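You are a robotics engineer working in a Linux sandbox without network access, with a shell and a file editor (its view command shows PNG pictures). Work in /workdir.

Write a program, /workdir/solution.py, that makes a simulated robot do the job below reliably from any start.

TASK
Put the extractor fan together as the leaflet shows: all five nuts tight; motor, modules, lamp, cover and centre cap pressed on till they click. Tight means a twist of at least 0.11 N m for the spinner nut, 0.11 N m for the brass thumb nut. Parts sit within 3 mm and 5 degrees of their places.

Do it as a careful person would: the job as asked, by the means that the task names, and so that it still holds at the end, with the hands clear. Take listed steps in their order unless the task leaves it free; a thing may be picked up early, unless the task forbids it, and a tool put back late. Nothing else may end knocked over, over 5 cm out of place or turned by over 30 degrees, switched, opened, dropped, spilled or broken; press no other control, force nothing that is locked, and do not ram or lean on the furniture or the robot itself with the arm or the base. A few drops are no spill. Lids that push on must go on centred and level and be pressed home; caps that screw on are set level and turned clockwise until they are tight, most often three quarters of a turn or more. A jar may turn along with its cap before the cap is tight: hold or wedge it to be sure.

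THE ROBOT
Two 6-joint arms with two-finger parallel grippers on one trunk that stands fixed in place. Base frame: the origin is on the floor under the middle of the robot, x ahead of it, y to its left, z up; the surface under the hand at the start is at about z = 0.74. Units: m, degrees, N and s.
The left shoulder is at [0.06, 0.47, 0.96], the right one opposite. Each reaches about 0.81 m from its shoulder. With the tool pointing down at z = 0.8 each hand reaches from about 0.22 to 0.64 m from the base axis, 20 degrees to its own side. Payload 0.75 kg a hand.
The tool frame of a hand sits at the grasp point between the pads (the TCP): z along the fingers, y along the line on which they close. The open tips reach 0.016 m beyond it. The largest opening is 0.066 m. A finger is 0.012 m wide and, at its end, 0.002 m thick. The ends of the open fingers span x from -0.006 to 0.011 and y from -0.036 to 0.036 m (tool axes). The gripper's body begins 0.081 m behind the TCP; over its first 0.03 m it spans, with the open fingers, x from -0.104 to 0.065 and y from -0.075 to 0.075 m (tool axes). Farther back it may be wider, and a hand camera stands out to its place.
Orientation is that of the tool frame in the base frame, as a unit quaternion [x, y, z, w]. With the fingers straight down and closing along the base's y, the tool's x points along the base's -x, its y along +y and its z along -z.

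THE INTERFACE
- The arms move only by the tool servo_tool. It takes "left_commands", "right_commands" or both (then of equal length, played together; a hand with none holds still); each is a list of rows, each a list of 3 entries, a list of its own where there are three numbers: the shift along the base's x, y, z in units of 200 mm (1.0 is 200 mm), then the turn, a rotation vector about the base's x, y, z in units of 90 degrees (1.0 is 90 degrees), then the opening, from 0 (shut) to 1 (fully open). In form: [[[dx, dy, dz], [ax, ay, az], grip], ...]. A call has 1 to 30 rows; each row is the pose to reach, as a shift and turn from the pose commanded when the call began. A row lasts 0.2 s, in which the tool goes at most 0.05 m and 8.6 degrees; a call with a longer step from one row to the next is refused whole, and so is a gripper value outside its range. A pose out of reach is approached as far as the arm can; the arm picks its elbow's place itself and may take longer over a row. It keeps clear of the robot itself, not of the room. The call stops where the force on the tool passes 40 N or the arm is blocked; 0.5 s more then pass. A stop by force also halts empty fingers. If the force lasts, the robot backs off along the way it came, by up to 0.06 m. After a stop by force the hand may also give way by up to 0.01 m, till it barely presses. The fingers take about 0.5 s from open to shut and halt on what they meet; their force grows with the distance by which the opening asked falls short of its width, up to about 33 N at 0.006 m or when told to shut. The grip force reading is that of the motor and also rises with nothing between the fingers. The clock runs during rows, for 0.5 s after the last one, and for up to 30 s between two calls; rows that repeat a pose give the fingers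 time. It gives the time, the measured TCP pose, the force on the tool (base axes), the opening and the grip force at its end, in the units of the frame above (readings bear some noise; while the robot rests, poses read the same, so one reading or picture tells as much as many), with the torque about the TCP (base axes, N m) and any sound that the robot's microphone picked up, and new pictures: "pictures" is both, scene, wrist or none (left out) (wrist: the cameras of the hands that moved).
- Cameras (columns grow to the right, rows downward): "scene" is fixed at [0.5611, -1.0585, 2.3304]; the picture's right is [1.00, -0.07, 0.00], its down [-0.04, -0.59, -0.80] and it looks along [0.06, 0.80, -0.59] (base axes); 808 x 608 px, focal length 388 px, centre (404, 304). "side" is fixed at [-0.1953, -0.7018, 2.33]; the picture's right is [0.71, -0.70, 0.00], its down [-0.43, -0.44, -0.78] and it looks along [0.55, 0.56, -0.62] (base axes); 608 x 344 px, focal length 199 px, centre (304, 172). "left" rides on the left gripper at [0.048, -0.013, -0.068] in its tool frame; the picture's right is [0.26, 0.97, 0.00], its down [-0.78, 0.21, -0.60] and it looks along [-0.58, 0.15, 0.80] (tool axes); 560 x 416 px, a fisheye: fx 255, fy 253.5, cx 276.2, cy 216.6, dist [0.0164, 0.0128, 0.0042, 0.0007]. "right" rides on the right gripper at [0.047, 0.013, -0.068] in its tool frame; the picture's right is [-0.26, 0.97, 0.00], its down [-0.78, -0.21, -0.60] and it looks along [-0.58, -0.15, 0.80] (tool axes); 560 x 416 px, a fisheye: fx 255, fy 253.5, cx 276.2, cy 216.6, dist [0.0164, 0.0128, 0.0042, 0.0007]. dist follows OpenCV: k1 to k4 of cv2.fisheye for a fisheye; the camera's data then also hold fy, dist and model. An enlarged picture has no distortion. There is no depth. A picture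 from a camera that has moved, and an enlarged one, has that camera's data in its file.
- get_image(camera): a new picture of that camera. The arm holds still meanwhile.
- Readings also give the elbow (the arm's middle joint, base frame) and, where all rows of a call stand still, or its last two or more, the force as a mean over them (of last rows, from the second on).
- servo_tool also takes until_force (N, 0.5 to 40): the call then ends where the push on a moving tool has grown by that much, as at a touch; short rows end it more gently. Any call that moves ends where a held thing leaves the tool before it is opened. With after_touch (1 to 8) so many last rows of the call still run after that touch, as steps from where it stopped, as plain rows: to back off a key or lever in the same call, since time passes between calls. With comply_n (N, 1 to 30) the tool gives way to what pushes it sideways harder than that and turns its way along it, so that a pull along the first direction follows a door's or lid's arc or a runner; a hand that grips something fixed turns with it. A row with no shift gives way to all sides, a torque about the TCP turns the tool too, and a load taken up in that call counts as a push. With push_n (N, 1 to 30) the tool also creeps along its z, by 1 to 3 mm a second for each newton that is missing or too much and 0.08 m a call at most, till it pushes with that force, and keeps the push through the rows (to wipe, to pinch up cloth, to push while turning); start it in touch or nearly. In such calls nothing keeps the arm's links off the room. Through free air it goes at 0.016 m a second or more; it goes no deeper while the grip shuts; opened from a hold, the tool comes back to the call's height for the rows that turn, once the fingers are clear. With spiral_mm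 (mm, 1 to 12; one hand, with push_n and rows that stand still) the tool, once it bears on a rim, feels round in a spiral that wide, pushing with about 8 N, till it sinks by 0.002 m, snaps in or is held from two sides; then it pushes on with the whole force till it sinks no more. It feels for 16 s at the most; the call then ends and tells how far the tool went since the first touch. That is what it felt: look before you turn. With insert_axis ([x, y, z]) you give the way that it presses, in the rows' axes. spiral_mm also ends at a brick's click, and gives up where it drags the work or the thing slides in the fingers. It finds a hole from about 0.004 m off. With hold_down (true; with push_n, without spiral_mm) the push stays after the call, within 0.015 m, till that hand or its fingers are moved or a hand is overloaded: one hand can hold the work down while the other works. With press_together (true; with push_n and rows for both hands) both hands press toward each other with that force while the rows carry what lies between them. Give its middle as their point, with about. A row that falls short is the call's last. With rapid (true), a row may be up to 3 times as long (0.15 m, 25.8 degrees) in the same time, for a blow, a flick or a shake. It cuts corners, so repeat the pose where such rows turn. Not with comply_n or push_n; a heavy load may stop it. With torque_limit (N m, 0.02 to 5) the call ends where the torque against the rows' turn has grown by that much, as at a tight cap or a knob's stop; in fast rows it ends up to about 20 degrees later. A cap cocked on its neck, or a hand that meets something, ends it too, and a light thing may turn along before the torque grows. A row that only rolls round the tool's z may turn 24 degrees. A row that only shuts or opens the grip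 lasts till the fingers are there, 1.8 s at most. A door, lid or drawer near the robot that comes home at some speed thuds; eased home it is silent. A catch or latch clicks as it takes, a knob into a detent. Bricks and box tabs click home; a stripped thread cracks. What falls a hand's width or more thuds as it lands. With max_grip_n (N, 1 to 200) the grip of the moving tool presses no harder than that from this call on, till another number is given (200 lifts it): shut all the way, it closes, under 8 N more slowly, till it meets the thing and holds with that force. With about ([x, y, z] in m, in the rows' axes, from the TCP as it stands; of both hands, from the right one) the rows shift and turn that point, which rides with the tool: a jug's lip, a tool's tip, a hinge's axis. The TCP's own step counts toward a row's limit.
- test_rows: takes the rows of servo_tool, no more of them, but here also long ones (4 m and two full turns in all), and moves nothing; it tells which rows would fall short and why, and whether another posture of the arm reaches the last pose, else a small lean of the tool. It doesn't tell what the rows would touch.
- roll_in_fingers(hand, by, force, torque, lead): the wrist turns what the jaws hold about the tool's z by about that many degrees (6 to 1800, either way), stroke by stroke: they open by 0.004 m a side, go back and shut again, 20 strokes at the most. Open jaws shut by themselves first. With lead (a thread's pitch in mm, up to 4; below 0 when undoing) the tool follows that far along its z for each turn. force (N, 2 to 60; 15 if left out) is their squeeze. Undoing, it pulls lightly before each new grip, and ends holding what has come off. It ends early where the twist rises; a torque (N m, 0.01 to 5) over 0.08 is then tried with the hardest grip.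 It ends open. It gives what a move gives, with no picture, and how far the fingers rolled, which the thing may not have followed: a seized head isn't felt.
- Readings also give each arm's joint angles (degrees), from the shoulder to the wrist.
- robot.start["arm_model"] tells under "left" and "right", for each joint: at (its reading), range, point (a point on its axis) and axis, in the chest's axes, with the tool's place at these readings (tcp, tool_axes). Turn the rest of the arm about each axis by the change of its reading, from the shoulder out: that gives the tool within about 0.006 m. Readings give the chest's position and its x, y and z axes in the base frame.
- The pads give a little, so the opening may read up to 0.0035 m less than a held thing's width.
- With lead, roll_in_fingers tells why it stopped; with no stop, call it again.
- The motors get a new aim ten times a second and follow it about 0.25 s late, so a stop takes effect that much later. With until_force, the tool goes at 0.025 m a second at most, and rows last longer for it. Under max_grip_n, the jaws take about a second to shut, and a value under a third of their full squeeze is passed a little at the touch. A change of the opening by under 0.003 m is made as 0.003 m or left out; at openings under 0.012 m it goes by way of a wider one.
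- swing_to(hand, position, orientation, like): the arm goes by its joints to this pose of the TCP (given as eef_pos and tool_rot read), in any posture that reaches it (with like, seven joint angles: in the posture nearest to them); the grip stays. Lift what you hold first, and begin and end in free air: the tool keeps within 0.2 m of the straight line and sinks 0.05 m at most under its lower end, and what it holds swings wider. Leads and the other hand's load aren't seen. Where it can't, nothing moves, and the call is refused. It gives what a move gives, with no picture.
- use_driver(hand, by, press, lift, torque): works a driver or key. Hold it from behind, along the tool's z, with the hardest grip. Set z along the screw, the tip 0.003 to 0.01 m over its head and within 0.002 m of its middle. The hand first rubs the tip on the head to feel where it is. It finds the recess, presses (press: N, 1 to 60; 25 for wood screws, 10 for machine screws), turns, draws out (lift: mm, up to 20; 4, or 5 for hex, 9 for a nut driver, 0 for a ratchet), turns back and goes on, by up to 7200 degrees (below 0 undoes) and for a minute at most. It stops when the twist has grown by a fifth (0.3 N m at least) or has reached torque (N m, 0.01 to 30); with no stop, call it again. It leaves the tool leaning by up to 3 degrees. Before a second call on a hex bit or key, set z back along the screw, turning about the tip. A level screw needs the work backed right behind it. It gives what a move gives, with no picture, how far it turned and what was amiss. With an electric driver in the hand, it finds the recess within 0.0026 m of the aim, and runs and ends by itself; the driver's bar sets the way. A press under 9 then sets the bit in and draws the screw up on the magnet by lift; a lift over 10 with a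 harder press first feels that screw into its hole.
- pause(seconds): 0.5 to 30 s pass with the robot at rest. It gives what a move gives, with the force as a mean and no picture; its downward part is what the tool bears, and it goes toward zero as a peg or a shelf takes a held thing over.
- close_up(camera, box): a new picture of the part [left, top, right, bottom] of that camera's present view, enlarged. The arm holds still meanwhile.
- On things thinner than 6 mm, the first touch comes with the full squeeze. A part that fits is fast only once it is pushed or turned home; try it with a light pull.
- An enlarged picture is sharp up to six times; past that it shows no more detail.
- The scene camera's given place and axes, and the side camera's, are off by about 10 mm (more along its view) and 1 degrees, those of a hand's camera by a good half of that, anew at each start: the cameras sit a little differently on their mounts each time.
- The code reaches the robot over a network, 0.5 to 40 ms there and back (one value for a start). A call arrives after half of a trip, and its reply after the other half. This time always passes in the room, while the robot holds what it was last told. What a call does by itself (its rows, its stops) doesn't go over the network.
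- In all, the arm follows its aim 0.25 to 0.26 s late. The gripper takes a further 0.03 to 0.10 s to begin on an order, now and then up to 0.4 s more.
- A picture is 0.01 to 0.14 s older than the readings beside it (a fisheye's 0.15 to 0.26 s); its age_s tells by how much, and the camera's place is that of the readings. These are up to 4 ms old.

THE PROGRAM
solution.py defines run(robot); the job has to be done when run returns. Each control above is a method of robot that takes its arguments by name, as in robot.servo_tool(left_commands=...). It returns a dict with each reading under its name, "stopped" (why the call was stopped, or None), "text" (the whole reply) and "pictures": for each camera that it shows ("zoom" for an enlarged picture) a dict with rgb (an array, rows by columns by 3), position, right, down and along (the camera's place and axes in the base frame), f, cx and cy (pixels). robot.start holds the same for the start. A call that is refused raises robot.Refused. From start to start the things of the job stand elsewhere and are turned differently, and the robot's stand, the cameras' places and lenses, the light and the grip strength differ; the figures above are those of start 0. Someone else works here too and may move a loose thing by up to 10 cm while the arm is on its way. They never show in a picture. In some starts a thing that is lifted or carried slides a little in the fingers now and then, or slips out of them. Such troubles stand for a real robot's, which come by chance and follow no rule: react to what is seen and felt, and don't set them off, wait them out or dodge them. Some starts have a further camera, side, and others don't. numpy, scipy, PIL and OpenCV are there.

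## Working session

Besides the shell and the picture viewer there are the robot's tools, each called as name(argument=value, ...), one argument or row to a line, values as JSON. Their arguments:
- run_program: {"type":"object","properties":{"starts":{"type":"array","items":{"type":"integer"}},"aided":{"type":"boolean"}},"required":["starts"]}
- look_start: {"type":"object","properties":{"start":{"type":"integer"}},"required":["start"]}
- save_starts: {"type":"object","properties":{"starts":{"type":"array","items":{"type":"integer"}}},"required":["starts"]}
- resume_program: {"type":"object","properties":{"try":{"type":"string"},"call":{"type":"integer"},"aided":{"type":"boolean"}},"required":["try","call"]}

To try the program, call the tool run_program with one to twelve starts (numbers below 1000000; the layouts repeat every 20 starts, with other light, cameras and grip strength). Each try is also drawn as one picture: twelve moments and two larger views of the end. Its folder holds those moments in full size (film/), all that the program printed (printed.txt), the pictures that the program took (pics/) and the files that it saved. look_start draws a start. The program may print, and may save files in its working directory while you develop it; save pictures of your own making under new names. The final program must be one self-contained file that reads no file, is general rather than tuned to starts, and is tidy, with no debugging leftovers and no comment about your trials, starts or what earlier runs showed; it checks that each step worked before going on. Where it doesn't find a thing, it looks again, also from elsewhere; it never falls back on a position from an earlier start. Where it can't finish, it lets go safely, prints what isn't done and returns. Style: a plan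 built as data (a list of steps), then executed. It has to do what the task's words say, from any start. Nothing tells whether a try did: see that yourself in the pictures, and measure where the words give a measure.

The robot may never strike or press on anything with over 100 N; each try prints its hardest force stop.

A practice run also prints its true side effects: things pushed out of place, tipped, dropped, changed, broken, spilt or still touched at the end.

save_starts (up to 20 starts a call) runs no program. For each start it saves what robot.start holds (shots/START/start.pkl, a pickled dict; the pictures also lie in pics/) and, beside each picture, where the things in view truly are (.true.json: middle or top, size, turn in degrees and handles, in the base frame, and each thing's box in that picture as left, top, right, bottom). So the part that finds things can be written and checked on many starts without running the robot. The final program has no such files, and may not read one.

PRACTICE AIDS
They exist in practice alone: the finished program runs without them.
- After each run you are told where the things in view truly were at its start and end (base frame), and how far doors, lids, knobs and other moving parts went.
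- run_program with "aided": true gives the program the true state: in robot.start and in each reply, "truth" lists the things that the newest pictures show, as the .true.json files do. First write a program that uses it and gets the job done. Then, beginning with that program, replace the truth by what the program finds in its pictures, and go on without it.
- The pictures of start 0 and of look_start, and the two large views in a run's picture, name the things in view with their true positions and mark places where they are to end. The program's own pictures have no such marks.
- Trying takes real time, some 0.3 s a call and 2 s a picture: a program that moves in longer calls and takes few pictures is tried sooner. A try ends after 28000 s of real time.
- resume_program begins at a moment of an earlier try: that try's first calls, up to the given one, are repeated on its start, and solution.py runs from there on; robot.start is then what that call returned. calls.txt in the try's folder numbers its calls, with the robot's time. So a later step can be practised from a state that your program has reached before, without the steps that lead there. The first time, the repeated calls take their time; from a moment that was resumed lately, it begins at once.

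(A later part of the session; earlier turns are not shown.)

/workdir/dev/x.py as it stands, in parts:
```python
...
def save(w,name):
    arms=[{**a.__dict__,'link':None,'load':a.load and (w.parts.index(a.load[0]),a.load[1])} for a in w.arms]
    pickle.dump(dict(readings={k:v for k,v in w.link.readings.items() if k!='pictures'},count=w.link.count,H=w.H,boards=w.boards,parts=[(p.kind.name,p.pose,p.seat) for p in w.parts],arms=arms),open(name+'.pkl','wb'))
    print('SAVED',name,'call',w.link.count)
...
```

run_program(
  starts=[220,221,222,223,224,225,226,227,228,229,230,231],
)

```text
start 220: the program ran to its end; ended at 1221 s after 832 calls; force stops 0; side effects: none; picture: runs/060_start220/film.png
truly, at the start (base frame, m): fan housing middle [0.442, -0.027, 0.779], turned -2.0 degrees; impeller middle [0.349, 0.444, 0.761], turned 164.0 degrees; fan grille middle [0.486, 0.338, 0.761], turned 177.0 degrees; fan motor middle [0.321, 0.216, 0.78], turned -125.0 degrees; spinner nut middle [0.534, 0.189, 0.758], turned 126.0 degrees; timer module middle [0.4, -0.192, 0.764], turned 178.0 degrees; humidity sensor middle [0.322, -0.421, 0.764], turned -19.0 degrees; pilot lamp middle [0.528, -0.367, 0.761], turned 161.0 degrees; terminal cover middle [0.381, -0.351, 0.767], turned -99.0 degrees; brass thumb nut middle [0.354, 0.291, 0.755], turned 48.0 degrees; brass thumb nut middle [0.468, 0.169, 0.75], turned 173.0 degrees; brass thumb nut middle [0.531, -0.23, 0.755], turned 30.0 degrees; brass thumb nut middle [0.577, -0.34, 0.755], turned -90.0 degrees; brass centre cap middle [0.303, -0.175, 0.752], turned 33.0 degrees; fan fittings board middle [0.433, -0.327, 0.744], turned -93.0 degrees; fan parts board middle [0.435, 0.319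, 0.744], turned -93.0 degrees
truly, at the end (base frame, m): fan housing middle [0.32, -0.006, 0.779], turned -92.0 degrees; impeller middle [0.32, 0.025, 0.789], turned 112.0 degrees; fan grille middle [0.322, 0.023, 0.816], turned 178.0 degrees; fan motor middle [0.321, 0.024, 0.778], turned -143.0 degrees; spinner nut middle [0.321, 0.024, 0.81], turned -117.0 degrees; timer module middle [0.359, -0.084, 0.765], turned -92.0 degrees; pilot lamp middle [0.259, -0.08, 0.762], turned -157.0 degrees; terminal cover middle [0.337, -0.083, 0.768], turned -92.0 degrees; brass thumb nut middle [0.265, 0.084, 0.815], turned 1.0 degrees; brass thumb nut middle [0.381, 0.08, 0.815], turned -164.0 degrees; brass thumb nut middle [0.261, -0.032, 0.815], turned -95.0 degrees; brass thumb nut middle [0.377, -0.036, 0.815], turned -61.0 degrees; brass centre cap middle [0.322, 0.023, 0.83], turned 21.0 degrees; fan fittings board middle [0.433, -0.328, 0.744], turned -93.0 degrees; fan parts board middle [0.435, 0.319, 0.744], turned -93.0 degrees
done: take over the arms
done: calibrate the left arm
done: find the leaflet
done: find the left board
done: calibrate the right arm
done: find the right board
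done: find the parts
done: bring the housing within reach
done: press the motor in
done: put the impeller on
done: tighten the spinner nut
done: press the lamp in
done: press the humidity sensor in
done: press the timer in
done: press the cover on
done: put the grille on
done: tighten thumb nut 1
done: tighten thumb nut 2
done: tighten thumb nut 3
done: tighten thumb nut 4
done: press the centre cap on
done: clear the left hand
done: clear the right hand

start 221: the program ran to its end; ended at 1186 s after 806 calls; force stops 0; side effects: none; picture: runs/060_start221/film.png
truly, at the start (base frame, m): fan housing middle [0.419, -0.113, 0.779], turned 32.0 degrees; impeller middle [0.465, 0.184, 0.761], turned 58.0 degrees; fan grille middle [0.547, 0.339, 0.761], turned -3.0 degrees; fan motor middle [0.291, 0.211, 0.78], turned -81.0 degrees; spinner nut middle [0.39, 0.379, 0.758], turned 103.0 degrees; timer module middle [0.367, -0.504, 0.764], turned -173.0 degrees; humidity sensor middle [0.47, -0.445, 0.764], turned 123.0 degrees; pilot lamp middle [0.477, -0.359, 0.761], turned -156.0 degrees; terminal cover middle [0.543, -0.404, 0.767], turned 20.0 degrees; brass thumb nut middle [0.557, 0.126, 0.75], turned -66.0 degrees; brass thumb nut middle [0.311, 0.147, 0.755], turned -117.0 degrees; brass thumb nut middle [0.465, -0.52, 0.755], turned -113.0 degrees; brass thumb nut middle [0.292, -0.475, 0.755], turned 146.0 degrees; brass centre cap middle [0.372, -0.314, 0.756], turned -166.0 degrees; fan fittings board middle [0.422, -0.414, 0.744], turned -86.0 degrees; fan parts board middle [0.398, 0.258, 0.744], turned -90.0 degrees
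truly, at the end (base frame, m): fan housing middle [0.299, -0.023, 0.779], turned -90.0 degrees; impeller middle [0.3, 0.008, 0.789], turned 32.0 degrees; fan grille middle [0.299, 0.006, 0.816], turned -90.0 degrees; fan motor middle [0.299, 0.007, 0.778], turned -96.0 degrees; spinner nut middle [0.299, 0.007, 0.81], turned 55.0 degrees; humidity sensor middle [0.29, -0.099, 0.765], turned -180.0 degrees; pilot lamp middle [0.24, -0.099, 0.762], turned -151.0 degrees; terminal cover middle [0.318, -0.099, 0.768], turned 89.0 degrees; brass thumb nut middle [0.241, 0.065, 0.815], turned 54.0 degrees; brass thumb nut middle [0.357, 0.065, 0.815], turned -158.0 degrees; brass thumb nut middle [0.241, -0.051, 0.815], turned 41.0 degrees; brass thumb nut middle [0.357, -0.051, 0.815], turned -93.0 degrees; brass centre cap middle [0.299, 0.006, 0.83], turned -122.0 degrees; fan fittings board middle [0.422, -0.414, 0.744], turned -86.0 degrees; fan parts board middle [0.398, 0.257, 0.744], turned -90.0 degrees
done: take over the arms
done: calibrate the left arm
done: find the leaflet
done: find the left board
done: calibrate the right arm
done: find the right board
done: find the parts
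done: bring the housing within reach
done: press the motor in
done: put the impeller on
done: tighten the spinner nut
done: press the lamp in
done: press the humidity sensor in
done: press the timer in
done: press the cover on
done: put the grille on
done: tighten thumb nut 1
done: tighten thumb nut 2
done: tighten thumb nut 3
done: tighten thumb nut 4
done: press the centre cap on
done: clear the left hand
done: clear the right hand

start 222: the program ran to its end; ended at 1408 s after 974 calls; force stops 0; side effects: none; picture: runs/060_start222/film.png
truly, at the start (base frame, m): fan housing middle [0.386, 0.138, 0.779], turned -7.0 degrees; impeller middle [0.347, 0.528, 0.761], turned 7.0 degrees; fan grille middle [0.507, 0.549, 0.761], turned 92.0 degrees; fan motor middle [0.302, 0.283, 0.78], turned -159.0 degrees; spinner nut middle [0.455, 0.283, 0.758], turned -30.0 degrees; timer module middle [0.316, -0.394, 0.751], turned 92.0 degrees; humidity sensor middle [0.411, -0.209, 0.764], turned 92.0 degrees; pilot lamp middle [0.36, -0.162, 0.761], turned 49.0 degrees; terminal cover middle [0.307, -0.277, 0.767], turned -86.0 degrees; brass thumb nut middle [0.31, 0.388, 0.755], turned 74.0 degrees; brass thumb nut middle [0.515, 0.272, 0.751], turned -128.0 degrees; brass thumb nut middle [0.307, -0.335, 0.755], turned -170.0 degrees; brass thumb nut middle [0.529, -0.338, 0.755], turned -102.0 degrees; brass centre cap middle [0.552, -0.094, 0.752], turned 151.0 degrees; fan parts board middle [0.413, 0.414, 0.744], turned -89.0 degrees; fan fittings board middle [0.41, -0.233, 0.744], turned -94.0 degrees
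truly, at the end (base frame, m): fan housing middle [0.316, 0.008, 0.779], turned 169.0 degrees; impeller middle [0.346, 0.002, 0.789], turned -75.0 degrees; fan grille middle [0.346, 0.003, 0.816], turned -11.0 degrees; fan motor middle [0.346, 0.003, 0.778], turned 164.0 degrees; spinner nut middle [0.346, 0.003, 0.81], turned 92.0 degrees; humidity sensor middle [0.243, 0.031, 0.765], turned 79.0 degrees; pilot lamp middle [0.253, 0.08, 0.762], turned 22.0 degrees; terminal cover middle [0.238, 0.004, 0.768], turned 169.0 degrees; brass thumb nut middle [0.3, 0.071, 0.815], turned 63.0 degrees; brass thumb nut middle [0.414, 0.048, 0.815], turned 29.0 degrees; brass thumb nut middle [0.278, -0.043, 0.815], turned -93.0 degrees; brass thumb nut middle [0.392, -0.065, 0.815], turned 21.0 degrees; brass centre cap middle [0.346, 0.003, 0.83], turned -109.0 degrees; fan parts board middle [0.414, 0.414, 0.744], turned -89.0 degrees; fan fittings board middle [0.41, -0.234, 0.744], turned -93.0 degrees
done: take over the arms
done: calibrate the left arm
done: find the leaflet
done: find the left board
done: calibrate the right arm
done: find the right board
done: find the parts
done: bring the housing within reach
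done: press the motor in
done: put the impeller on
done: tighten the spinner nut
done: press the lamp in
done: press the humidity sensor in
done: press the timer in
done: press the cover on
done: put the grille on
done: tighten thumb nut 1
done: tighten thumb nut 2
done: tighten thumb nut 3
done: tighten thumb nut 4
done: press the centre cap on
done: clear the left hand
done: clear the right hand

start 223: the program ran to its end; ended at 1251 s after 835 calls; force stops 0; side effects: none; picture: runs/060_start223/film.png
truly, at the start (base frame, m): fan housing middle [0.438, 0.001, 0.779], turned -74.0 degrees; impeller middle [0.442, 0.325, 0.761], turned 171.0 degrees; fan grille middle [0.578, 0.401, 0.761], turned -95.0 degrees; fan motor middle [0.338, 0.214, 0.78], turned 11.0 degrees; spinner nut middle [0.402, 0.452, 0.758], turned -137.0 degrees; timer module middle [0.468, -0.283, 0.764], turned 107.0 degrees; humidity sensor middle [0.304, -0.212, 0.764], turned 122.0 degrees; pilot lamp middle [0.289, -0.25, 0.761], turned 166.0 degrees; terminal cover middle [0.525, -0.46, 0.765], turned -129.0 degrees; brass thumb nut middle [0.322, 0.45, 0.755], turned 132.0 degrees; brass thumb nut middle [0.525, 0.213, 0.755], turned 90.0 degrees; brass thumb nut middle [0.554, -0.379, 0.755], turned -132.0 degrees; brass thumb nut middle [0.581, -0.218, 0.755], turned 108.0 degrees; brass centre cap middle [0.338, -0.357, 0.756], turned 31.0 degrees; fan parts board middle [0.447, 0.324, 0.744], turned -89.0 degrees; fan fittings board middle [0.438, -0.315, 0.744], turned -86.0 degrees
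truly, at the end (base frame, m): fan housing middle [0.325, -0.015, 0.779], turned -91.0 degrees; impeller middle [0.324, 0.016, 0.789], turned 150.0 degrees; fan grille middle [0.325, 0.014, 0.816], turned 179.0 degrees; fan motor middle [0.325, 0.015, 0.778], turned 1.0 degrees; spinner nut middle [0.325, 0.015, 0.81], turned -94.0 degrees; timer module middle [0.365, -0.091, 0.765], turned 89.0 degrees; humidity sensor middle [0.315, -0.09, 0.765], turned 179.0 degrees; pilot lamp middle [0.265, -0.089, 0.762], turned -165.0 degrees; terminal cover middle [0.343, -0.091, 0.768], turned -91.0 degrees; brass thumb nut middle [0.268, 0.075, 0.815], turned -95.0 degrees; brass thumb nut middle [0.384, 0.072, 0.815], turned 62.0 degrees; brass thumb nut middle [0.266, -0.041, 0.815], turned 123.0 degrees; brass thumb nut middle [0.382, -0.044, 0.815], turned 123.0 degrees; brass centre cap middle [0.325, 0.014, 0.83], turned 76.0 degrees; fan parts board middle [0.447, 0.324, 0.744], turned -89.0 degrees; fan fittings board middle [0.438, -0.315, 0.744], turned -86.0 degrees
done: take over the arms
done: calibrate the left arm
done: find the leaflet
done: find the left board
done: calibrate the right arm
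done: find the right board
done: find the parts
done: bring the housing within reach
done: press the motor in
done: put the impeller on
done: tighten the spinner nut
done: press the lamp in
done: press the humidity sensor in
done: press the timer in
done: press the cover on
done: put the grille on
done: tighten thumb nut 1
done: tighten thumb nut 2
thumb nut: the thumb nut was not there to be gripped again; trying again
done: tighten thumb nut 3
done: tighten thumb nut 4
done: press the centre cap on
done: clear the left hand
done: clear the right hand

start 224: the program ran to its end; ended at 1364 s after 923 calls; force stops 0; side effects: none; picture: runs/060_start224/film.png
truly, at the start (base frame, m): fan housing middle [0.441, 0.122, 0.779], turned -15.0 degrees; impeller middle [0.363, 0.561, 0.761], turned 69.0 degrees; fan grille middle [0.575, 0.505, 0.76], turned 179.0 degrees; fan motor middle [0.466, 0.332, 0.78], turned -166.0 degrees; spinner nut middle [0.276, 0.319, 0.753], turned -1.0 degrees; timer module middle [0.346, -0.305, 0.762], turned -137.0 degrees; humidity sensor middle [0.286, -0.291, 0.764], turned -178.0 degrees; pilot lamp middle [0.566, -0.101, 0.761], turned 33.0 degrees; terminal cover middle [0.509, -0.307, 0.764], turned 69.0 degrees; brass thumb nut middle [0.352, 0.442, 0.755], turned -75.0 degrees; brass thumb nut middle [0.389, 0.361, 0.755], turned 131.0 degrees; brass thumb nut middle [0.329, -0.172, 0.755], turned -175.0 degrees; brass thumb nut middle [0.59, -0.179, 0.746], turned -167.0 degrees; brass centre cap middle [0.474, -0.17, 0.756], turned 35.0 degrees; fan fittings board middle [0.419, -0.159, 0.744], turned -87.0 degrees; fan parts board middle [0.413, 0.464, 0.744], turned -90.0 degrees
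truly, at the end (base frame, m): fan housing middle [0.346, 0.216, 0.779], turned -16.0 degrees; impeller middle [0.319, 0.224, 0.789], turned -4.0 degrees; fan grille middle [0.318, 0.225, 0.816], turned 164.0 degrees; fan motor middle [0.318, 0.225, 0.778], turned 160.0 degrees; spinner nut middle [0.318, 0.225, 0.81], turned -127.0 degrees; pilot lamp middle [0.403, 0.139, 0.762], turned 43.0 degrees; terminal cover middle [0.425, 0.214, 0.768], turned 164.0 degrees; brass thumb nut middle [0.278, 0.297, 0.815], turned -118.0 degrees; brass thumb nut middle [0.246, 0.185, 0.815], turned -110.0 degrees; brass thumb nut middle [0.39, 0.264, 0.815], turned -12.0 degrees; brass thumb nut middle [0.357, 0.153, 0.815], turned -30.0 degrees; brass centre cap middle [0.318, 0.225, 0.83], turned 85.0 degrees; fan parts board middle [0.413, 0.464, 0.744], turned -90.0 degrees; fan fittings board middle [0.419, -0.159, 0.744], turned -87.0 degrees
done: take over the arms
done: calibrate the left arm
done: find the leaflet
done: find the left board
done: calibrate the right arm
done: find the right board
done: find the parts
done: bring the housing within reach
done: press the motor in
done: put the impeller on
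done: tighten the spinner nut
done: press the lamp in
done: press the humidity sensor in
done: press the timer in
done: press the cover on
done: put the grille on
done: tighten thumb nut 1
done: tighten thumb nut 2
done: tighten thumb nut 3
done: tighten thumb nut 4
done: press the centre cap on
done: clear the left hand
done: clear the right hand

start 225: the program ran to its end; ended at 1116 s after 768 calls; force stops 0; side effects: none; picture: runs/060_start225/film.png
truly, at the start (base frame, m): fan housing middle [0.432, -0.011, 0.779], turned -93.0 degrees; impeller middle [0.338, 0.331, 0.761], turned 51.0 degrees; fan grille middle [0.556, 0.401, 0.761], turned 148.0 degrees; fan motor middle [0.306, 0.229, 0.78], turned -139.0 degrees; spinner nut middle [0.422, 0.291, 0.758], turned 99.0 degrees; timer module middle [0.529, -0.403, 0.764], turned 12.0 degrees; humidity sensor middle [0.492, -0.199, 0.764], turned 152.0 degrees; pilot lamp middle [0.373, -0.413, 0.761], turned -166.0 degrees; terminal cover middle [0.427, -0.447, 0.767], turned -175.0 degrees; brass thumb nut middle [0.324, 0.448, 0.755], turned 148.0 degrees; brass thumb nut middle [0.416, 0.184, 0.755], turned 120.0 degrees; brass thumb nut middle [0.429, -0.207, 0.755], turned -93.0 degrees; brass thumb nut middle [0.531, -0.291, 0.755], turned -37.0 degrees; brass centre cap middle [0.316, -0.427, 0.756], turned 107.0 degrees; fan parts board middle [0.416, 0.317, 0.744], turned -97.0 degrees; fan fittings board middle [0.417, -0.329, 0.744], turned -92.0 degrees
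truly, at the end (base frame, m): fan housing middle [0.307, -0.02, 0.779], turned -96.0 degrees; impeller middle [0.311, 0.01, 0.789], turned 10.0 degrees; fan grille middle [0.31, 0.009, 0.816], turned 84.0 degrees; fan motor middle [0.31, 0.01, 0.778], turned -161.0 degrees; spinner nut middle [0.31, 0.01, 0.81], turned 130.0 degrees; timer module middle [0.341, -0.1, 0.765], turned 84.0 degrees; humidity sensor middle [0.291, -0.095, 0.765], turned 175.0 degrees; pilot lamp middle [0.242, -0.089, 0.762], turned -113.0 degrees; terminal cover middle [0.319, -0.097, 0.768], turned 84.0 degrees; brass thumb nut middle [0.373, 0.062, 0.815], turned 76.0 degrees; brass thumb nut middle [0.258, 0.074, 0.815], turned -127.0 degrees; brass thumb nut middle [0.362, -0.053, 0.815], turned -103.0 degrees; brass thumb nut middle [0.246, -0.042, 0.815], turned -156.0 degrees; brass centre cap middle [0.31, 0.009, 0.83], turned 161.0 degrees; fan fittings board middle [0.417, -0.329, 0.744], turned -92.0 degrees; fan parts board middle [0.416, 0.317, 0.744], turned -97.0 degrees
done: take over the arms
done: calibrate the left arm
done: find the leaflet
done: find the left board
done: calibrate the right arm
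done: find the right board
done: find the parts
done: bring the housing within reach
done: press the motor in
done: put the impeller on
done: tighten the spinner nut
done: press the lamp in
done: press the humidity sensor in
done: press the timer in
done: press the cover on
done: put the grille on
done: tighten thumb nut 1
done: tighten thumb nut 2
done: tighten thumb nut 3
done: tighten thumb nut 4
done: press the centre cap on
done: clear the left hand
done: clear the right hand

start 226: the program ran to its end; ended at 1251 s after 852 calls; force stops 0; side effects: none; picture: runs/060_start226/film.png
truly, at the start (base frame, m): fan housing middle [0.441, -0.007, 0.779], turned -56.0 degrees; impeller middle [0.351, 0.366, 0.761], turned -97.0 degrees; fan grille middle [0.497, 0.34, 0.761], turned -97.0 degrees; fan motor middle [0.305, 0.214, 0.78], turned 40.0 degrees; spinner nut middle [0.48, 0.448, 0.749], turned 143.0 degrees; timer module middle [0.334, -0.288, 0.764], turned 149.0 degrees; humidity sensor middle [0.365, -0.491, 0.751], turned -2.0 degrees; pilot lamp middle [0.434, -0.174, 0.752], turned 10.0 degrees; terminal cover middle [0.513, -0.357, 0.767], turned -43.0 degrees; brass thumb nut middle [0.41, 0.242, 0.755], turned -1.0 degrees; brass thumb nut middle [0.374, 0.25, 0.755], turned -10.0 degrees; brass thumb nut middle [0.366, -0.386, 0.755], turned -27.0 degrees; brass thumb nut middle [0.388, -0.277, 0.755], turned 86.0 degrees; brass centre cap middle [0.4, -0.33, 0.756], turned 74.0 degrees; fan fittings board middle [0.418, -0.327, 0.744], turned -90.0 degrees; fan parts board middle [0.424, 0.304, 0.744], turned -97.0 degrees
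truly, at the end (base frame, m): fan housing middle [0.321, -0.038, 0.779], turned -89.0 degrees; impeller middle [0.319, -0.009, 0.789], turned -144.0 degrees; fan grille middle [0.32, -0.009, 0.816], turned -179.0 degrees; fan motor middle [0.32, -0.008, 0.778], turned 25.0 degrees; spinner nut middle [0.32, -0.008, 0.81], turned 144.0 degrees; timer module middle [0.364, -0.114, 0.765], turned 91.0 degrees; pilot lamp middle [0.264, -0.115, 0.762], turned 42.0 degrees; terminal cover middle [0.342, -0.114, 0.768], turned 90.0 degrees; brass thumb nut middle [0.377, 0.051, 0.815], turned -16.0 degrees; brass thumb nut middle [0.262, 0.049, 0.815], turned 30.0 degrees; brass thumb nut middle [0.379, -0.065, 0.815], turned -9.0 degrees; brass thumb nut middle [0.263, -0.067, 0.815], turned -45.0 degrees; brass centre cap middle [0.32, -0.009, 0.83], turned 107.0 degrees; fan fittings board middle [0.418, -0.327, 0.744], turned -90.0 degrees; fan parts board middle [0.424, 0.304, 0.744], turned -97.0 degrees
done: take over the arms
done: calibrate the left arm
done: find the leaflet
done: find the left board
done: calibrate the right arm
done: find the right board
done: find the parts
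done: bring the housing within reach
done: press the motor in
done: put the impeller on
done: tighten the spinner nut
done: press the lamp in
done: press the humidity sensor in
done: press the timer in
done: press the cover on
done: put the grille on
done: tighten thumb nut 1
done: tighten thumb nut 2
done: tighten thumb nut 3
done: tighten thumb nut 4
done: press the centre cap on
done: clear the left hand
done: clear the right hand

start 227: the program ran to its end; ended at 1194 s after 805 calls; force stops 0; side effects: none; picture: runs/060_start227/film.png
truly, at the start (base frame, m): fan housing middle [0.412, -0.016, 0.779], turned 144.0 degrees; impeller middle [0.353, 0.45, 0.761], turned 97.0 degrees; fan grille middle [0.548, 0.349, 0.761], turned 15.0 degrees; fan motor middle [0.31, 0.234, 0.78], turned -123.0 degrees; spinner nut middle [0.46, 0.238, 0.758], turned -3.0 degrees; timer module middle [0.581, -0.293, 0.764], turned 145.0 degrees; humidity sensor middle [0.404, -0.239, 0.764], turned 10.0 degrees; pilot lamp middle [0.457, -0.302, 0.761], turned 95.0 degrees; terminal cover middle [0.381, -0.386, 0.767], turned 161.0 degrees; brass thumb nut middle [0.32, 0.33, 0.755], turned -26.0 degrees; brass thumb nut middle [0.425, 0.355, 0.755], turned 65.0 degrees; brass thumb nut middle [0.446, -0.377, 0.755], turned -68.0 degrees; brass thumb nut middle [0.456, -0.464, 0.75], turned 70.0 degrees; brass centre cap middle [0.56, -0.199, 0.756], turned -95.0 degrees; fan fittings board middle [0.429, -0.315, 0.744], turned -98.0 degrees; fan parts board middle [0.429, 0.337, 0.744], turned -100.0 degrees
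truly, at the end (base frame, m): fan housing middle [0.321, -0.025, 0.779], turned -84.0 degrees; impeller middle [0.319, 0.006, 0.789], turned 52.0 degrees; fan grille middle [0.318, 0.004, 0.816], turned 6.0 degrees; fan motor middle [0.318, 0.005, 0.778], turned -133.0 degrees; spinner nut middle [0.318, 0.005, 0.81], turned 96.0 degrees; humidity sensor middle [0.32, -0.102, 0.765], turned 96.0 degrees; pilot lamp middle [0.271, -0.107, 0.762], turned 130.0 degrees; terminal cover middle [0.348, -0.099, 0.768], turned -84.0 degrees; brass thumb nut middle [0.37, 0.068, 0.815], turned -61.0 degrees; brass thumb nut middle [0.254, 0.056, 0.815], turned 153.0 degrees; brass thumb nut middle [0.266, -0.059, 0.815], turned 179.0 degrees; brass thumb nut middle [0.381, -0.047, 0.815], turned -169.0 degrees; brass centre cap middle [0.318, 0.004, 0.83], turned -74.0 degrees; fan parts board middle [0.429, 0.337, 0.744], turned -100.0 degrees; fan fittings board middle [0.429, -0.314, 0.744], turned -98.0 degrees
done: take over the arms
done: calibrate the left arm
done: find the leaflet
done: find the left board
done: calibrate the right arm
done: find the right board
done: find the parts
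done: bring the housing within reach
done: press the motor in
done: put the impeller on
done: tighten the spinner nut
done: press the lamp in
done: press the humidity sensor in
done: press the timer in
done: press the cover on
done: put the grille on
done: tighten thumb nut 1
done: tighten thumb nut 2
done: tighten thumb nut 3
done: tighten thumb nut 4
done: press the centre cap on
done: clear the left hand
done: clear the right hand

start 228: the program ran to its end; ended at 1305 s after 885 calls; force stops 0; side effects: none; picture: runs/060_start228/film.png
truly, at the start (base frame, m): fan housing middle [0.464, 0.065, 0.779], turned 26.0 degrees; impeller middle [0.324, 0.452, 0.761], turned 88.0 degrees; fan grille middle [0.483, 0.551, 0.761], turned -151.0 degrees; fan motor middle [0.327, 0.362, 0.78], turned 173.0 degrees; spinner nut middle [0.585, 0.311, 0.753], turned -10.0 degrees; timer module middle [0.382, -0.219, 0.764], turned 28.0 degrees; humidity sensor middle [0.36, -0.278, 0.764], turned 117.0 degrees; pilot lamp middle [0.269, -0.169, 0.761], turned 98.0 degrees; terminal cover middle [0.396, -0.368, 0.765], turned 118.0 degrees; brass thumb nut middle [0.441, 0.361, 0.755], turned -50.0 degrees; brass thumb nut middle [0.545, 0.305, 0.755], turned -159.0 degrees; brass thumb nut middle [0.517, -0.278, 0.755], turned 7.0 degrees; brass thumb nut middle [0.553, -0.122, 0.755], turned -140.0 degrees; brass centre cap middle [0.591, -0.229, 0.747], turned -58.0 degrees; fan parts board middle [0.421, 0.409, 0.744], turned -88.0 degrees; fan fittings board middle [0.411, -0.216, 0.744], turned -89.0 degrees
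truly, at the end (base frame, m): fan housing middle [0.337, 0.137, 0.779], turned -103.0 degrees; impeller middle [0.344, 0.168, 0.789], turned 60.0 degrees; fan grille middle [0.344, 0.166, 0.816], turned 167.0 degrees; fan motor middle [0.344, 0.166, 0.778], turned 161.0 degrees; spinner nut middle [0.344, 0.166, 0.81], turned -64.0 degrees; timer module middle [0.361, 0.054, 0.765], turned 77.0 degrees; terminal cover middle [0.34, 0.059, 0.768], turned 77.0 degrees; brass thumb nut middle [0.274, 0.122, 0.815], turned -84.0 degrees; brass thumb nut middle [0.3, 0.236, 0.815], turned -153.0 degrees; brass thumb nut middle [0.413, 0.21, 0.815], turned 151.0 degrees; brass thumb nut middle [0.387, 0.097, 0.815], turned -40.0 degrees; brass centre cap middle [0.344, 0.166, 0.83], turned 32.0 degrees; fan parts board middle [0.421, 0.41, 0.744], turned -88.0 degrees; fan fittings board middle [0.411, -0.216, 0.744], turned -89.0 degrees
done: take over the arms
done: calibrate the left arm
done: find the leaflet
done: find the left board
done: calibrate the right arm
done: find the right board
done: find the parts
done: bring the housing within reach
done: press the motor in
done: put the impeller on
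done: tighten the spinner nut
done: press the lamp in
done: press the humidity sensor in
done: press the timer in
done: press the cover on
done: put the grille on
done: tighten thumb nut 1
done: tighten thumb nut 2
done: tighten thumb nut 3
done: tighten thumb nut 4
done: press the centre cap on
done: clear the left hand
done: clear the right hand

start 229: the program ran to its end; ended at 1183 s after 815 calls; force stops 0; side effects: none; picture: runs/060_start229/film.png
truly, at the start (base frame, m): fan housing middle [0.505, 0.037, 0.779], turned -95.0 degrees; impeller middle [0.427, 0.428, 0.761], turned 6.0 degrees; fan grille middle [0.618, 0.362, 0.761], turned -32.0 degrees; fan motor middle [0.429, 0.208, 0.776], turned -109.0 degrees; spinner nut middle [0.542, 0.205, 0.749], turned -95.0 degrees; timer module middle [0.318, -0.391, 0.764], turned 139.0 degrees; humidity sensor middle [0.519, -0.315, 0.764], turned -170.0 degrees; pilot lamp middle [0.375, -0.343, 0.761], turned -171.0 degrees; terminal cover middle [0.586, -0.286, 0.767], turned 1.0 degrees; brass thumb nut middle [0.492, 0.233, 0.755], turned -9.0 degrees; brass thumb nut middle [0.426, 0.335, 0.755], turned 89.0 degrees; brass thumb nut middle [0.361, -0.216, 0.755], turned -9.0 degrees; brass thumb nut middle [0.361, -0.41, 0.75], turned -8.0 degrees; brass centre cap middle [0.431, -0.144, 0.756], turned 4.0 degrees; fan fittings board middle [0.458, -0.274, 0.744], turned -95.0 degrees; fan parts board middle [0.471, 0.362, 0.744], turned -92.0 degrees
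truly, at the end (base frame, m): fan housing middle [0.352, -0.024, 0.779], turned -96.0 degrees; impeller middle [0.355, 0.005, 0.789], turned -50.0 degrees; fan grille middle [0.354, 0.006, 0.816], turned -96.0 degrees; fan motor middle [0.355, 0.006, 0.778], turned -127.0 degrees; spinner nut middle [0.355, 0.006, 0.81], turned -2.0 degrees; humidity sensor middle [0.336, -0.098, 0.765], turned -95.0 degrees; pilot lamp middle [0.287, -0.094, 0.762], turned -116.0 degrees; terminal cover middle [0.364, -0.101, 0.768], turned 84.0 degrees; brass thumb nut middle [0.303, 0.07, 0.815], turned -60.0 degrees; brass thumb nut middle [0.418, 0.058, 0.815], turned 19.0 degrees; brass thumb nut middle [0.291, -0.046, 0.815], turned 45.0 degrees; brass thumb nut middle [0.407, -0.057, 0.815], turned -101.0 degrees; brass centre cap middle [0.354, 0.006, 0.83], turned 41.0 degrees; fan parts board middle [0.471, 0.362, 0.744], turned -92.0 degrees; fan fittings board middle [0.457, -0.277, 0.744], turned -94.0 degrees
done: take over the arms
done: calibrate the left arm
done: find the leaflet
done: find the left board
done: calibrate the right arm
done: find the right board
done: find the parts
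done: bring the housing within reach
done: press the motor in
done: put the impeller on
done: tighten the spinner nut
done: press the lamp in
done: press the humidity sensor in
done: press the timer in
done: press the cover on
done: put the grille on
done: tighten thumb nut 1
done: tighten thumb nut 2
done: tighten thumb nut 3
done: tighten thumb nut 4
done: press the centre cap on
done: clear the left hand
done: clear the right hand

start 230: the program ran to its end; ended at 1268 s after 871 calls; force stops 0; side effects: none; picture: runs/060_start230/film.png
truly, at the start (base frame, m): fan housing middle [0.408, -0.056, 0.779], turned 174.0 degrees; impeller middle [0.383, 0.359, 0.761], turned -58.0 degrees; fan grille middle [0.547, 0.291, 0.761], turned -77.0 degrees; fan motor middle [0.371, 0.147, 0.78], turned -87.0 degrees; spinner nut middle [0.302, 0.098, 0.749], turned -97.0 degrees; timer module middle [0.328, -0.527, 0.751], turned -55.0 degrees; humidity sensor middle [0.39, -0.333, 0.764], turned 90.0 degrees; pilot lamp middle [0.514, -0.436, 0.761], turned 94.0 degrees; terminal cover middle [0.561, -0.373, 0.767], turned 105.0 degrees; brass thumb nut middle [0.332, 0.223, 0.755], turned -20.0 degrees; brass thumb nut middle [0.422, 0.237, 0.755], turned 131.0 degrees; brass thumb nut middle [0.468, -0.406, 0.755], turned -10.0 degrees; brass thumb nut middle [0.431, -0.391, 0.755], turned -89.0 degrees; brass centre cap middle [0.374, -0.235, 0.756], turned 146.0 degrees; fan fittings board middle [0.407, -0.369, 0.744], turned -90.0 degrees; fan parts board middle [0.423, 0.256, 0.744], turned -94.0 degrees
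truly, at the end (base frame, m): fan housing middle [0.313, -0.051, 0.779], turned -89.0 degrees; impeller middle [0.312, -0.023, 0.789], turned -102.0 degrees; fan grille middle [0.312, -0.022, 0.816], turned -89.0 degrees; fan motor middle [0.313, -0.021, 0.778], turned -108.0 degrees; spinner nut middle [0.313, -0.021, 0.81], turned -108.0 degrees; timer module middle [0.356, -0.127, 0.765], turned 92.0 degrees; humidity sensor middle [0.306, -0.127, 0.765], turned 91.0 degrees; pilot lamp middle [0.257, -0.128, 0.762], turned 153.0 degrees; terminal cover middle [0.334, -0.127, 0.768], turned -89.0 degrees; brass thumb nut middle [0.369, 0.038, 0.815], turned -30.0 degrees; brass thumb nut middle [0.253, 0.036, 0.815], turned -133.0 degrees; brass thumb nut middle [0.372, -0.078, 0.815], turned 3.0 degrees; brass thumb nut middle [0.256, -0.08, 0.815], turned -24.0 degrees; brass centre cap middle [0.312, -0.022, 0.83], turned 176.0 degrees; fan fittings board middle [0.407, -0.369, 0.744], turned -90.0 degrees; fan parts board middle [0.423, 0.256, 0.744], turned -94.0 degrees
done: take over the arms
done: calibrate the left arm
done: find the leaflet
done: find the left board
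done: calibrate the right arm
done: find the right board
done: find the parts
done: bring the housing within reach
motor: the left hand stopped: stopped in row 7 (left hand): the held thing left the tool; the commanded pose is now the measured one; trying again
done: press the motor in
done: put the impeller on
done: tighten the spinner nut
done: press the lamp in
done: press the humidity sensor in
done: press the timer in
done: press the cover on
done: put the grille on
done: tighten thumb nut 1
done: tighten thumb nut 2
done: tighten thumb nut 3
done: tighten thumb nut 4
done: press the centre cap on
done: clear the left hand
done: clear the right hand

start 231: the program ran to its end; ended at 1276 s after 889 calls; force stops 0; side effects: none; picture: runs/060_start231/film.png
truly, at the start (base frame, m): fan housing middle [0.491, -0.025, 0.779], turned 91.0 degrees; impeller middle [0.342, 0.305, 0.761], turned -10.0 degrees; fan grille middle [0.535, 0.415, 0.761], turned 29.0 degrees; fan motor middle [0.317, 0.161, 0.776], turned -76.0 degrees; spinner nut middle [0.469, 0.18, 0.758], turned 112.0 degrees; timer module middle [0.507, -0.46, 0.764], turned 176.0 degrees; humidity sensor middle [0.614, -0.355, 0.751], turned 154.0 degrees; pilot lamp middle [0.552, -0.422, 0.761], turned 37.0 degrees; terminal cover middle [0.312, -0.449, 0.765], turned 160.0 degrees; brass thumb nut middle [0.38, 0.22, 0.755], turned 118.0 degrees; brass thumb nut middle [0.381, 0.463, 0.75], turned 169.0 degrees; brass thumb nut middle [0.444, -0.234, 0.755], turned 30.0 degrees; brass thumb nut middle [0.341, -0.273, 0.755], turned -25.0 degrees; brass centre cap middle [0.383, -0.335, 0.756], turned -23.0 degrees; fan parts board middle [0.402, 0.313, 0.744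], turned -90.0 degrees; fan fittings board middle [0.431, -0.32, 0.744], turned -100.0 degrees
truly, at the end (base frame, m): fan housing middle [0.315, -0.034, 0.779], turned -101.0 degrees; impeller middle [0.321, -0.006, 0.789], turned -58.0 degrees; fan grille middle [0.32, -0.005, 0.816], turned -11.0 degrees; fan motor middle [0.32, -0.005, 0.778], turned -89.0 degrees; spinner nut middle [0.32, -0.005, 0.81], turned 94.0 degrees; pilot lamp middle [0.243, -0.097, 0.762], turned 69.0 degrees; terminal cover middle [0.32, -0.112, 0.768], turned -101.0 degrees; brass thumb nut middle [0.275, 0.064, 0.815], turned 88.0 degrees; brass thumb nut middle [0.389, 0.041, 0.815], turned -130.0 degrees; brass thumb nut middle [0.252, -0.05, 0.815], turned -175.0 degrees; brass thumb nut middle [0.366, -0.073, 0.815], turned -17.0 degrees; brass centre cap middle [0.32, -0.005, 0.83], turned 9.0 degrees; fan parts board middle [0.402, 0.313, 0.744], turned -90.0 degrees; fan fittings board middle [0.431, -0.321, 0.744], turned -100.0 degrees
done: take over the arms
done: calibrate the left arm
done: find the leaflet
done: find the left board
done: calibrate the right arm
done: find the right board
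done: find the parts
done: bring the housing within reach
done: press the motor in
done: put the impeller on
done: tighten the spinner nut
done: press the lamp in
done: press the humidity sensor in
done: press the timer in
done: press the cover on
done: put the grille on
done: tighten thumb nut 1
done: tighten thumb nut 2
done: tighten thumb nut 3
done: tighten thumb nut 4
done: press the centre cap on
done: clear the left hand
done: clear the right hand
```

View /workdir/runs/060_start230/film.png

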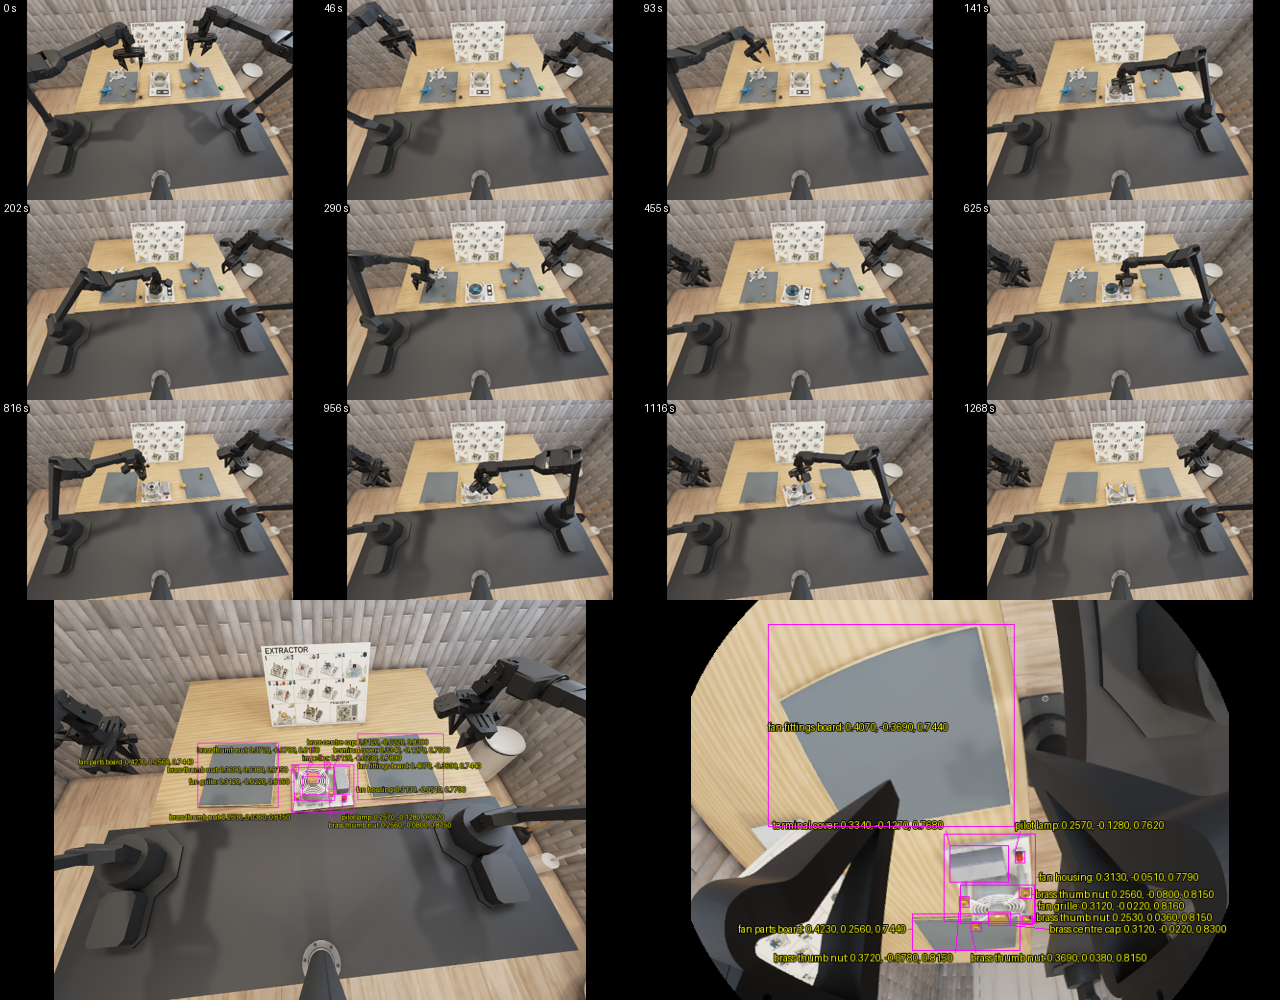

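```bash
cd /workdir; ls runs/060_start230 runs/060_start230/film; head -c 600 runs/060_start230/calls.txt; echo; grep -n -i "left the tool\|thud\|crack" runs/060_start2*/calls.txt | cut -c1-220 | head -20; wc -l runs/060_start230/calls.txt
```

```text
runs/060_start230:
calls.txt
film
film.png
pics
printed.txt
solution.py

runs/060_start230/film:
00_0s.png
01_46s.png
02_93s.png
03_141s.png
04_202s.png
05_290s.png
06_455s.png
07_625s.png
08_816s.png
09_956s.png
10_1116s.png
11_1268s.png
1 0.8 s swing_to
2 1.5 s swing_to
3 3.8 s servo_tool
4 6.5 s servo_tool
5 8.1 s servo_tool
6 8.1 s close_up
7 9.7 s servo_tool
8 9.7 s close_up
9 10.5 s servo_tool
10 10.5 s close_up
11 15.1 s servo_tool
12 15.1 s close_up
13 18.4 s servo_tool
14 18.4 s close_up
15 24.8 s servo_tool
16 24.8 s close_up
17 27.2 s servo_tool
18 27.2 s close_up
19 32.2 s servo_tool
20 32.2 s close_up
21 36.0 s servo_tool
22 36.0 s close_up
23 39.9 s servo_tool
24 43.6 s servo_tool
25 43.6 s close_up
26 46.2 s servo_tool
27 46.2 s close_up
28 48.6 s servo_tool
29 52.1 s servo_tool
30 53.6 s servo_tool
31 53.6 s clo
871 runs/060_start230/calls.txt
```

```bash
cd /workdir; awk '$2>150 && $2<260' runs/060_start230/calls.txt | tr '\n' ';' | cut -c1-2500; echo; ls runs/060_start230/pics | grep png | tr '\n' ' ' | cut -c1-1800
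```

```text
81 152.3 s servo_tool;82 156.2 s servo_tool;83 156.2 s close_up;84 158.4 s servo_tool;85 159.3 s servo_tool;86 160.2 s servo_tool;87 161.1 s servo_tool;88 162.6 s servo_tool;89 164.9 s servo_tool;90 165.6 s swing_to;91 166.5 s servo_tool;92 168.0 s servo_tool;93 169.6 s servo_tool;94 169.6 s close_up;95 173.0 s servo_tool;96 173.0 s close_up;97 177.0 s servo_tool;98 177.0 s close_up;99 180.8 s servo_tool;100 180.8 s close_up;101 182.9 s servo_tool;102 183.8 s servo_tool;103 184.8 s servo_tool;104 185.7 s servo_tool;105 187.2 s servo_tool;106 191.1 s servo_tool;107 191.1 s close_up;108 192.5 s servo_tool;109 193.4 s servo_tool;110 194.4 s servo_tool;111 195.3 s servo_tool;112 196.2 s servo_tool;113 197.1 s servo_tool;114 198.0 s servo_tool;115 198.9 s servo_tool;116 199.8 s servo_tool;117 200.8 s servo_tool;118 201.7 s servo_tool;119 202.6 s servo_tool;120 203.5 s servo_tool;121 204.4 s servo_tool;122 205.3 s servo_tool;123 206.2 s servo_tool;124 207.2 s servo_tool;125 208.1 s servo_tool;126 209.6 s servo_tool;127 214.5 s servo_tool;128 214.6 s close_up;129 216.8 s servo_tool;130 217.7 s servo_tool;131 218.6 s servo_tool;132 219.5 s servo_tool;133 221.0 s servo_tool;134 225.4 s servo_tool;135 225.4 s close_up;136 226.7 s servo_tool;137 227.6 s servo_tool;138 228.5 s servo_tool;139 229.4 s servo_tool;140 230.3 s servo_tool;141 231.2 s servo_tool;142 232.1 s servo_tool;143 233.1 s servo_tool;144 234.0 s servo_tool;145 234.9 s servo_tool;146 235.8 s servo_tool;147 236.7 s servo_tool;148 237.6 s servo_tool;149 238.5 s servo_tool;150 239.4 s servo_tool;151 240.4 s servo_tool;152 241.3 s servo_tool;153 242.2 s servo_tool;154 243.1 s servo_tool;155 244.0 s servo_tool;156 244.9 s servo_tool;157 245.8 s servo_tool;158 246.8 s servo_tool;159 247.7 s servo_tool;160 248.6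 s servo_tool;161 249.5 s servo_tool;162 250.4 s servo_tool;163 251.9 s servo_tool;164 251.9 s close_up;165 257.0 s servo_tool;

000_left.png 000_right.png 000_scene.png 000_side.png 007_zoom.png 009_zoom.png 011_zoom.png 014_zoom.png 016_zoom.png 019_zoom.png 021_zoom.png 024_zoom.png 026_zoom.png 030_zoom.png 033_zoom.png 038_zoom.png 040_zoom.png 042_zoom.png 045_zoom.png 047_zoom.png 050_zoom.png 052_zoom.png 055_zoom.png 057_zoom.png 060_zoom.png 063_zoom.png 066_zoom.png 068_zoom.png 071_zoom.png 073_zoom.png 077_zoom.png 080_zoom.png 082_zoom.png 085_zoom.png 087_zoom.png 098_zoom.png 102_zoom.png 115_zoom.png 117_zoom.png 119_zoom.png 122_zoom.png 130_zoom.png 153_zoom.png 160_zoom.png 191_zoom.png 195_zoom.png 214_zoom.png 229_zoom.png 237_zoom.png 254_zoom.png 261_zoom.png 272_zoom.png 283_zoom.png 294_zoom.png 305_zoom.png 318_zoom.png 326_zoom.png 330_zoom.png 340_zoom.png 342_zoom.png 350_zoom.png 367_zoom.png 374_zoom.png 396_zoom.png 398_zoom.png 415_zoom.png 422_zoom.png 441_zoom.png 449_zoom.png 471_zoom.png 477_zoom.png 498_zoom.png 500_zoom.png 502_zoom.png 504_zoom.png 512_zoom.png 526_zoom.png 534_zoom.png 543_zoom.png 551_zoom.png 561_zoom.png 571_zoom.png 581_zoom.png 590_zoom.png 592_zoom.png 601_zoom.png 615_zoom.png 623_zoom.png 634_zoom.png 648_zoom.png 657_zoom.png 667_zoom.png 677_zoom.png 685_zoom.png 688_zoom.png 695_zoom.png 710_zoom.png 733_zoom.png 750_zoom.png 758_zoom.png 768_zoom.png 779_zoom.png 790_zoom.png 800_zoom.png 802_zoom.png 809_zoom.png 824_zoom.png 845_zoom.png 852_zoom.png 861_zoom.png 871_zoom.png 881_zoom.png 892_zoom.png 901_zoom.png 904_zoom.png 911_zoom.png 
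```

```bash
cd /workdir; rm -f pics/a.png; python3 -c "
from PIL import Image
n=['087','098','102','115','117','119','122','130']
ims=[Image.open(f'runs/060_start230/pics/{k}_zoom.png').convert('RGB').resize((380,380)) for k in n]
o=Image.new('RGB',(1520,760))
for i,m in enumerate(ims): o.paste(m,(380*(i%4),380*(i//4)))
o.save('pics/a.png')"
```

```text
(no output)
```

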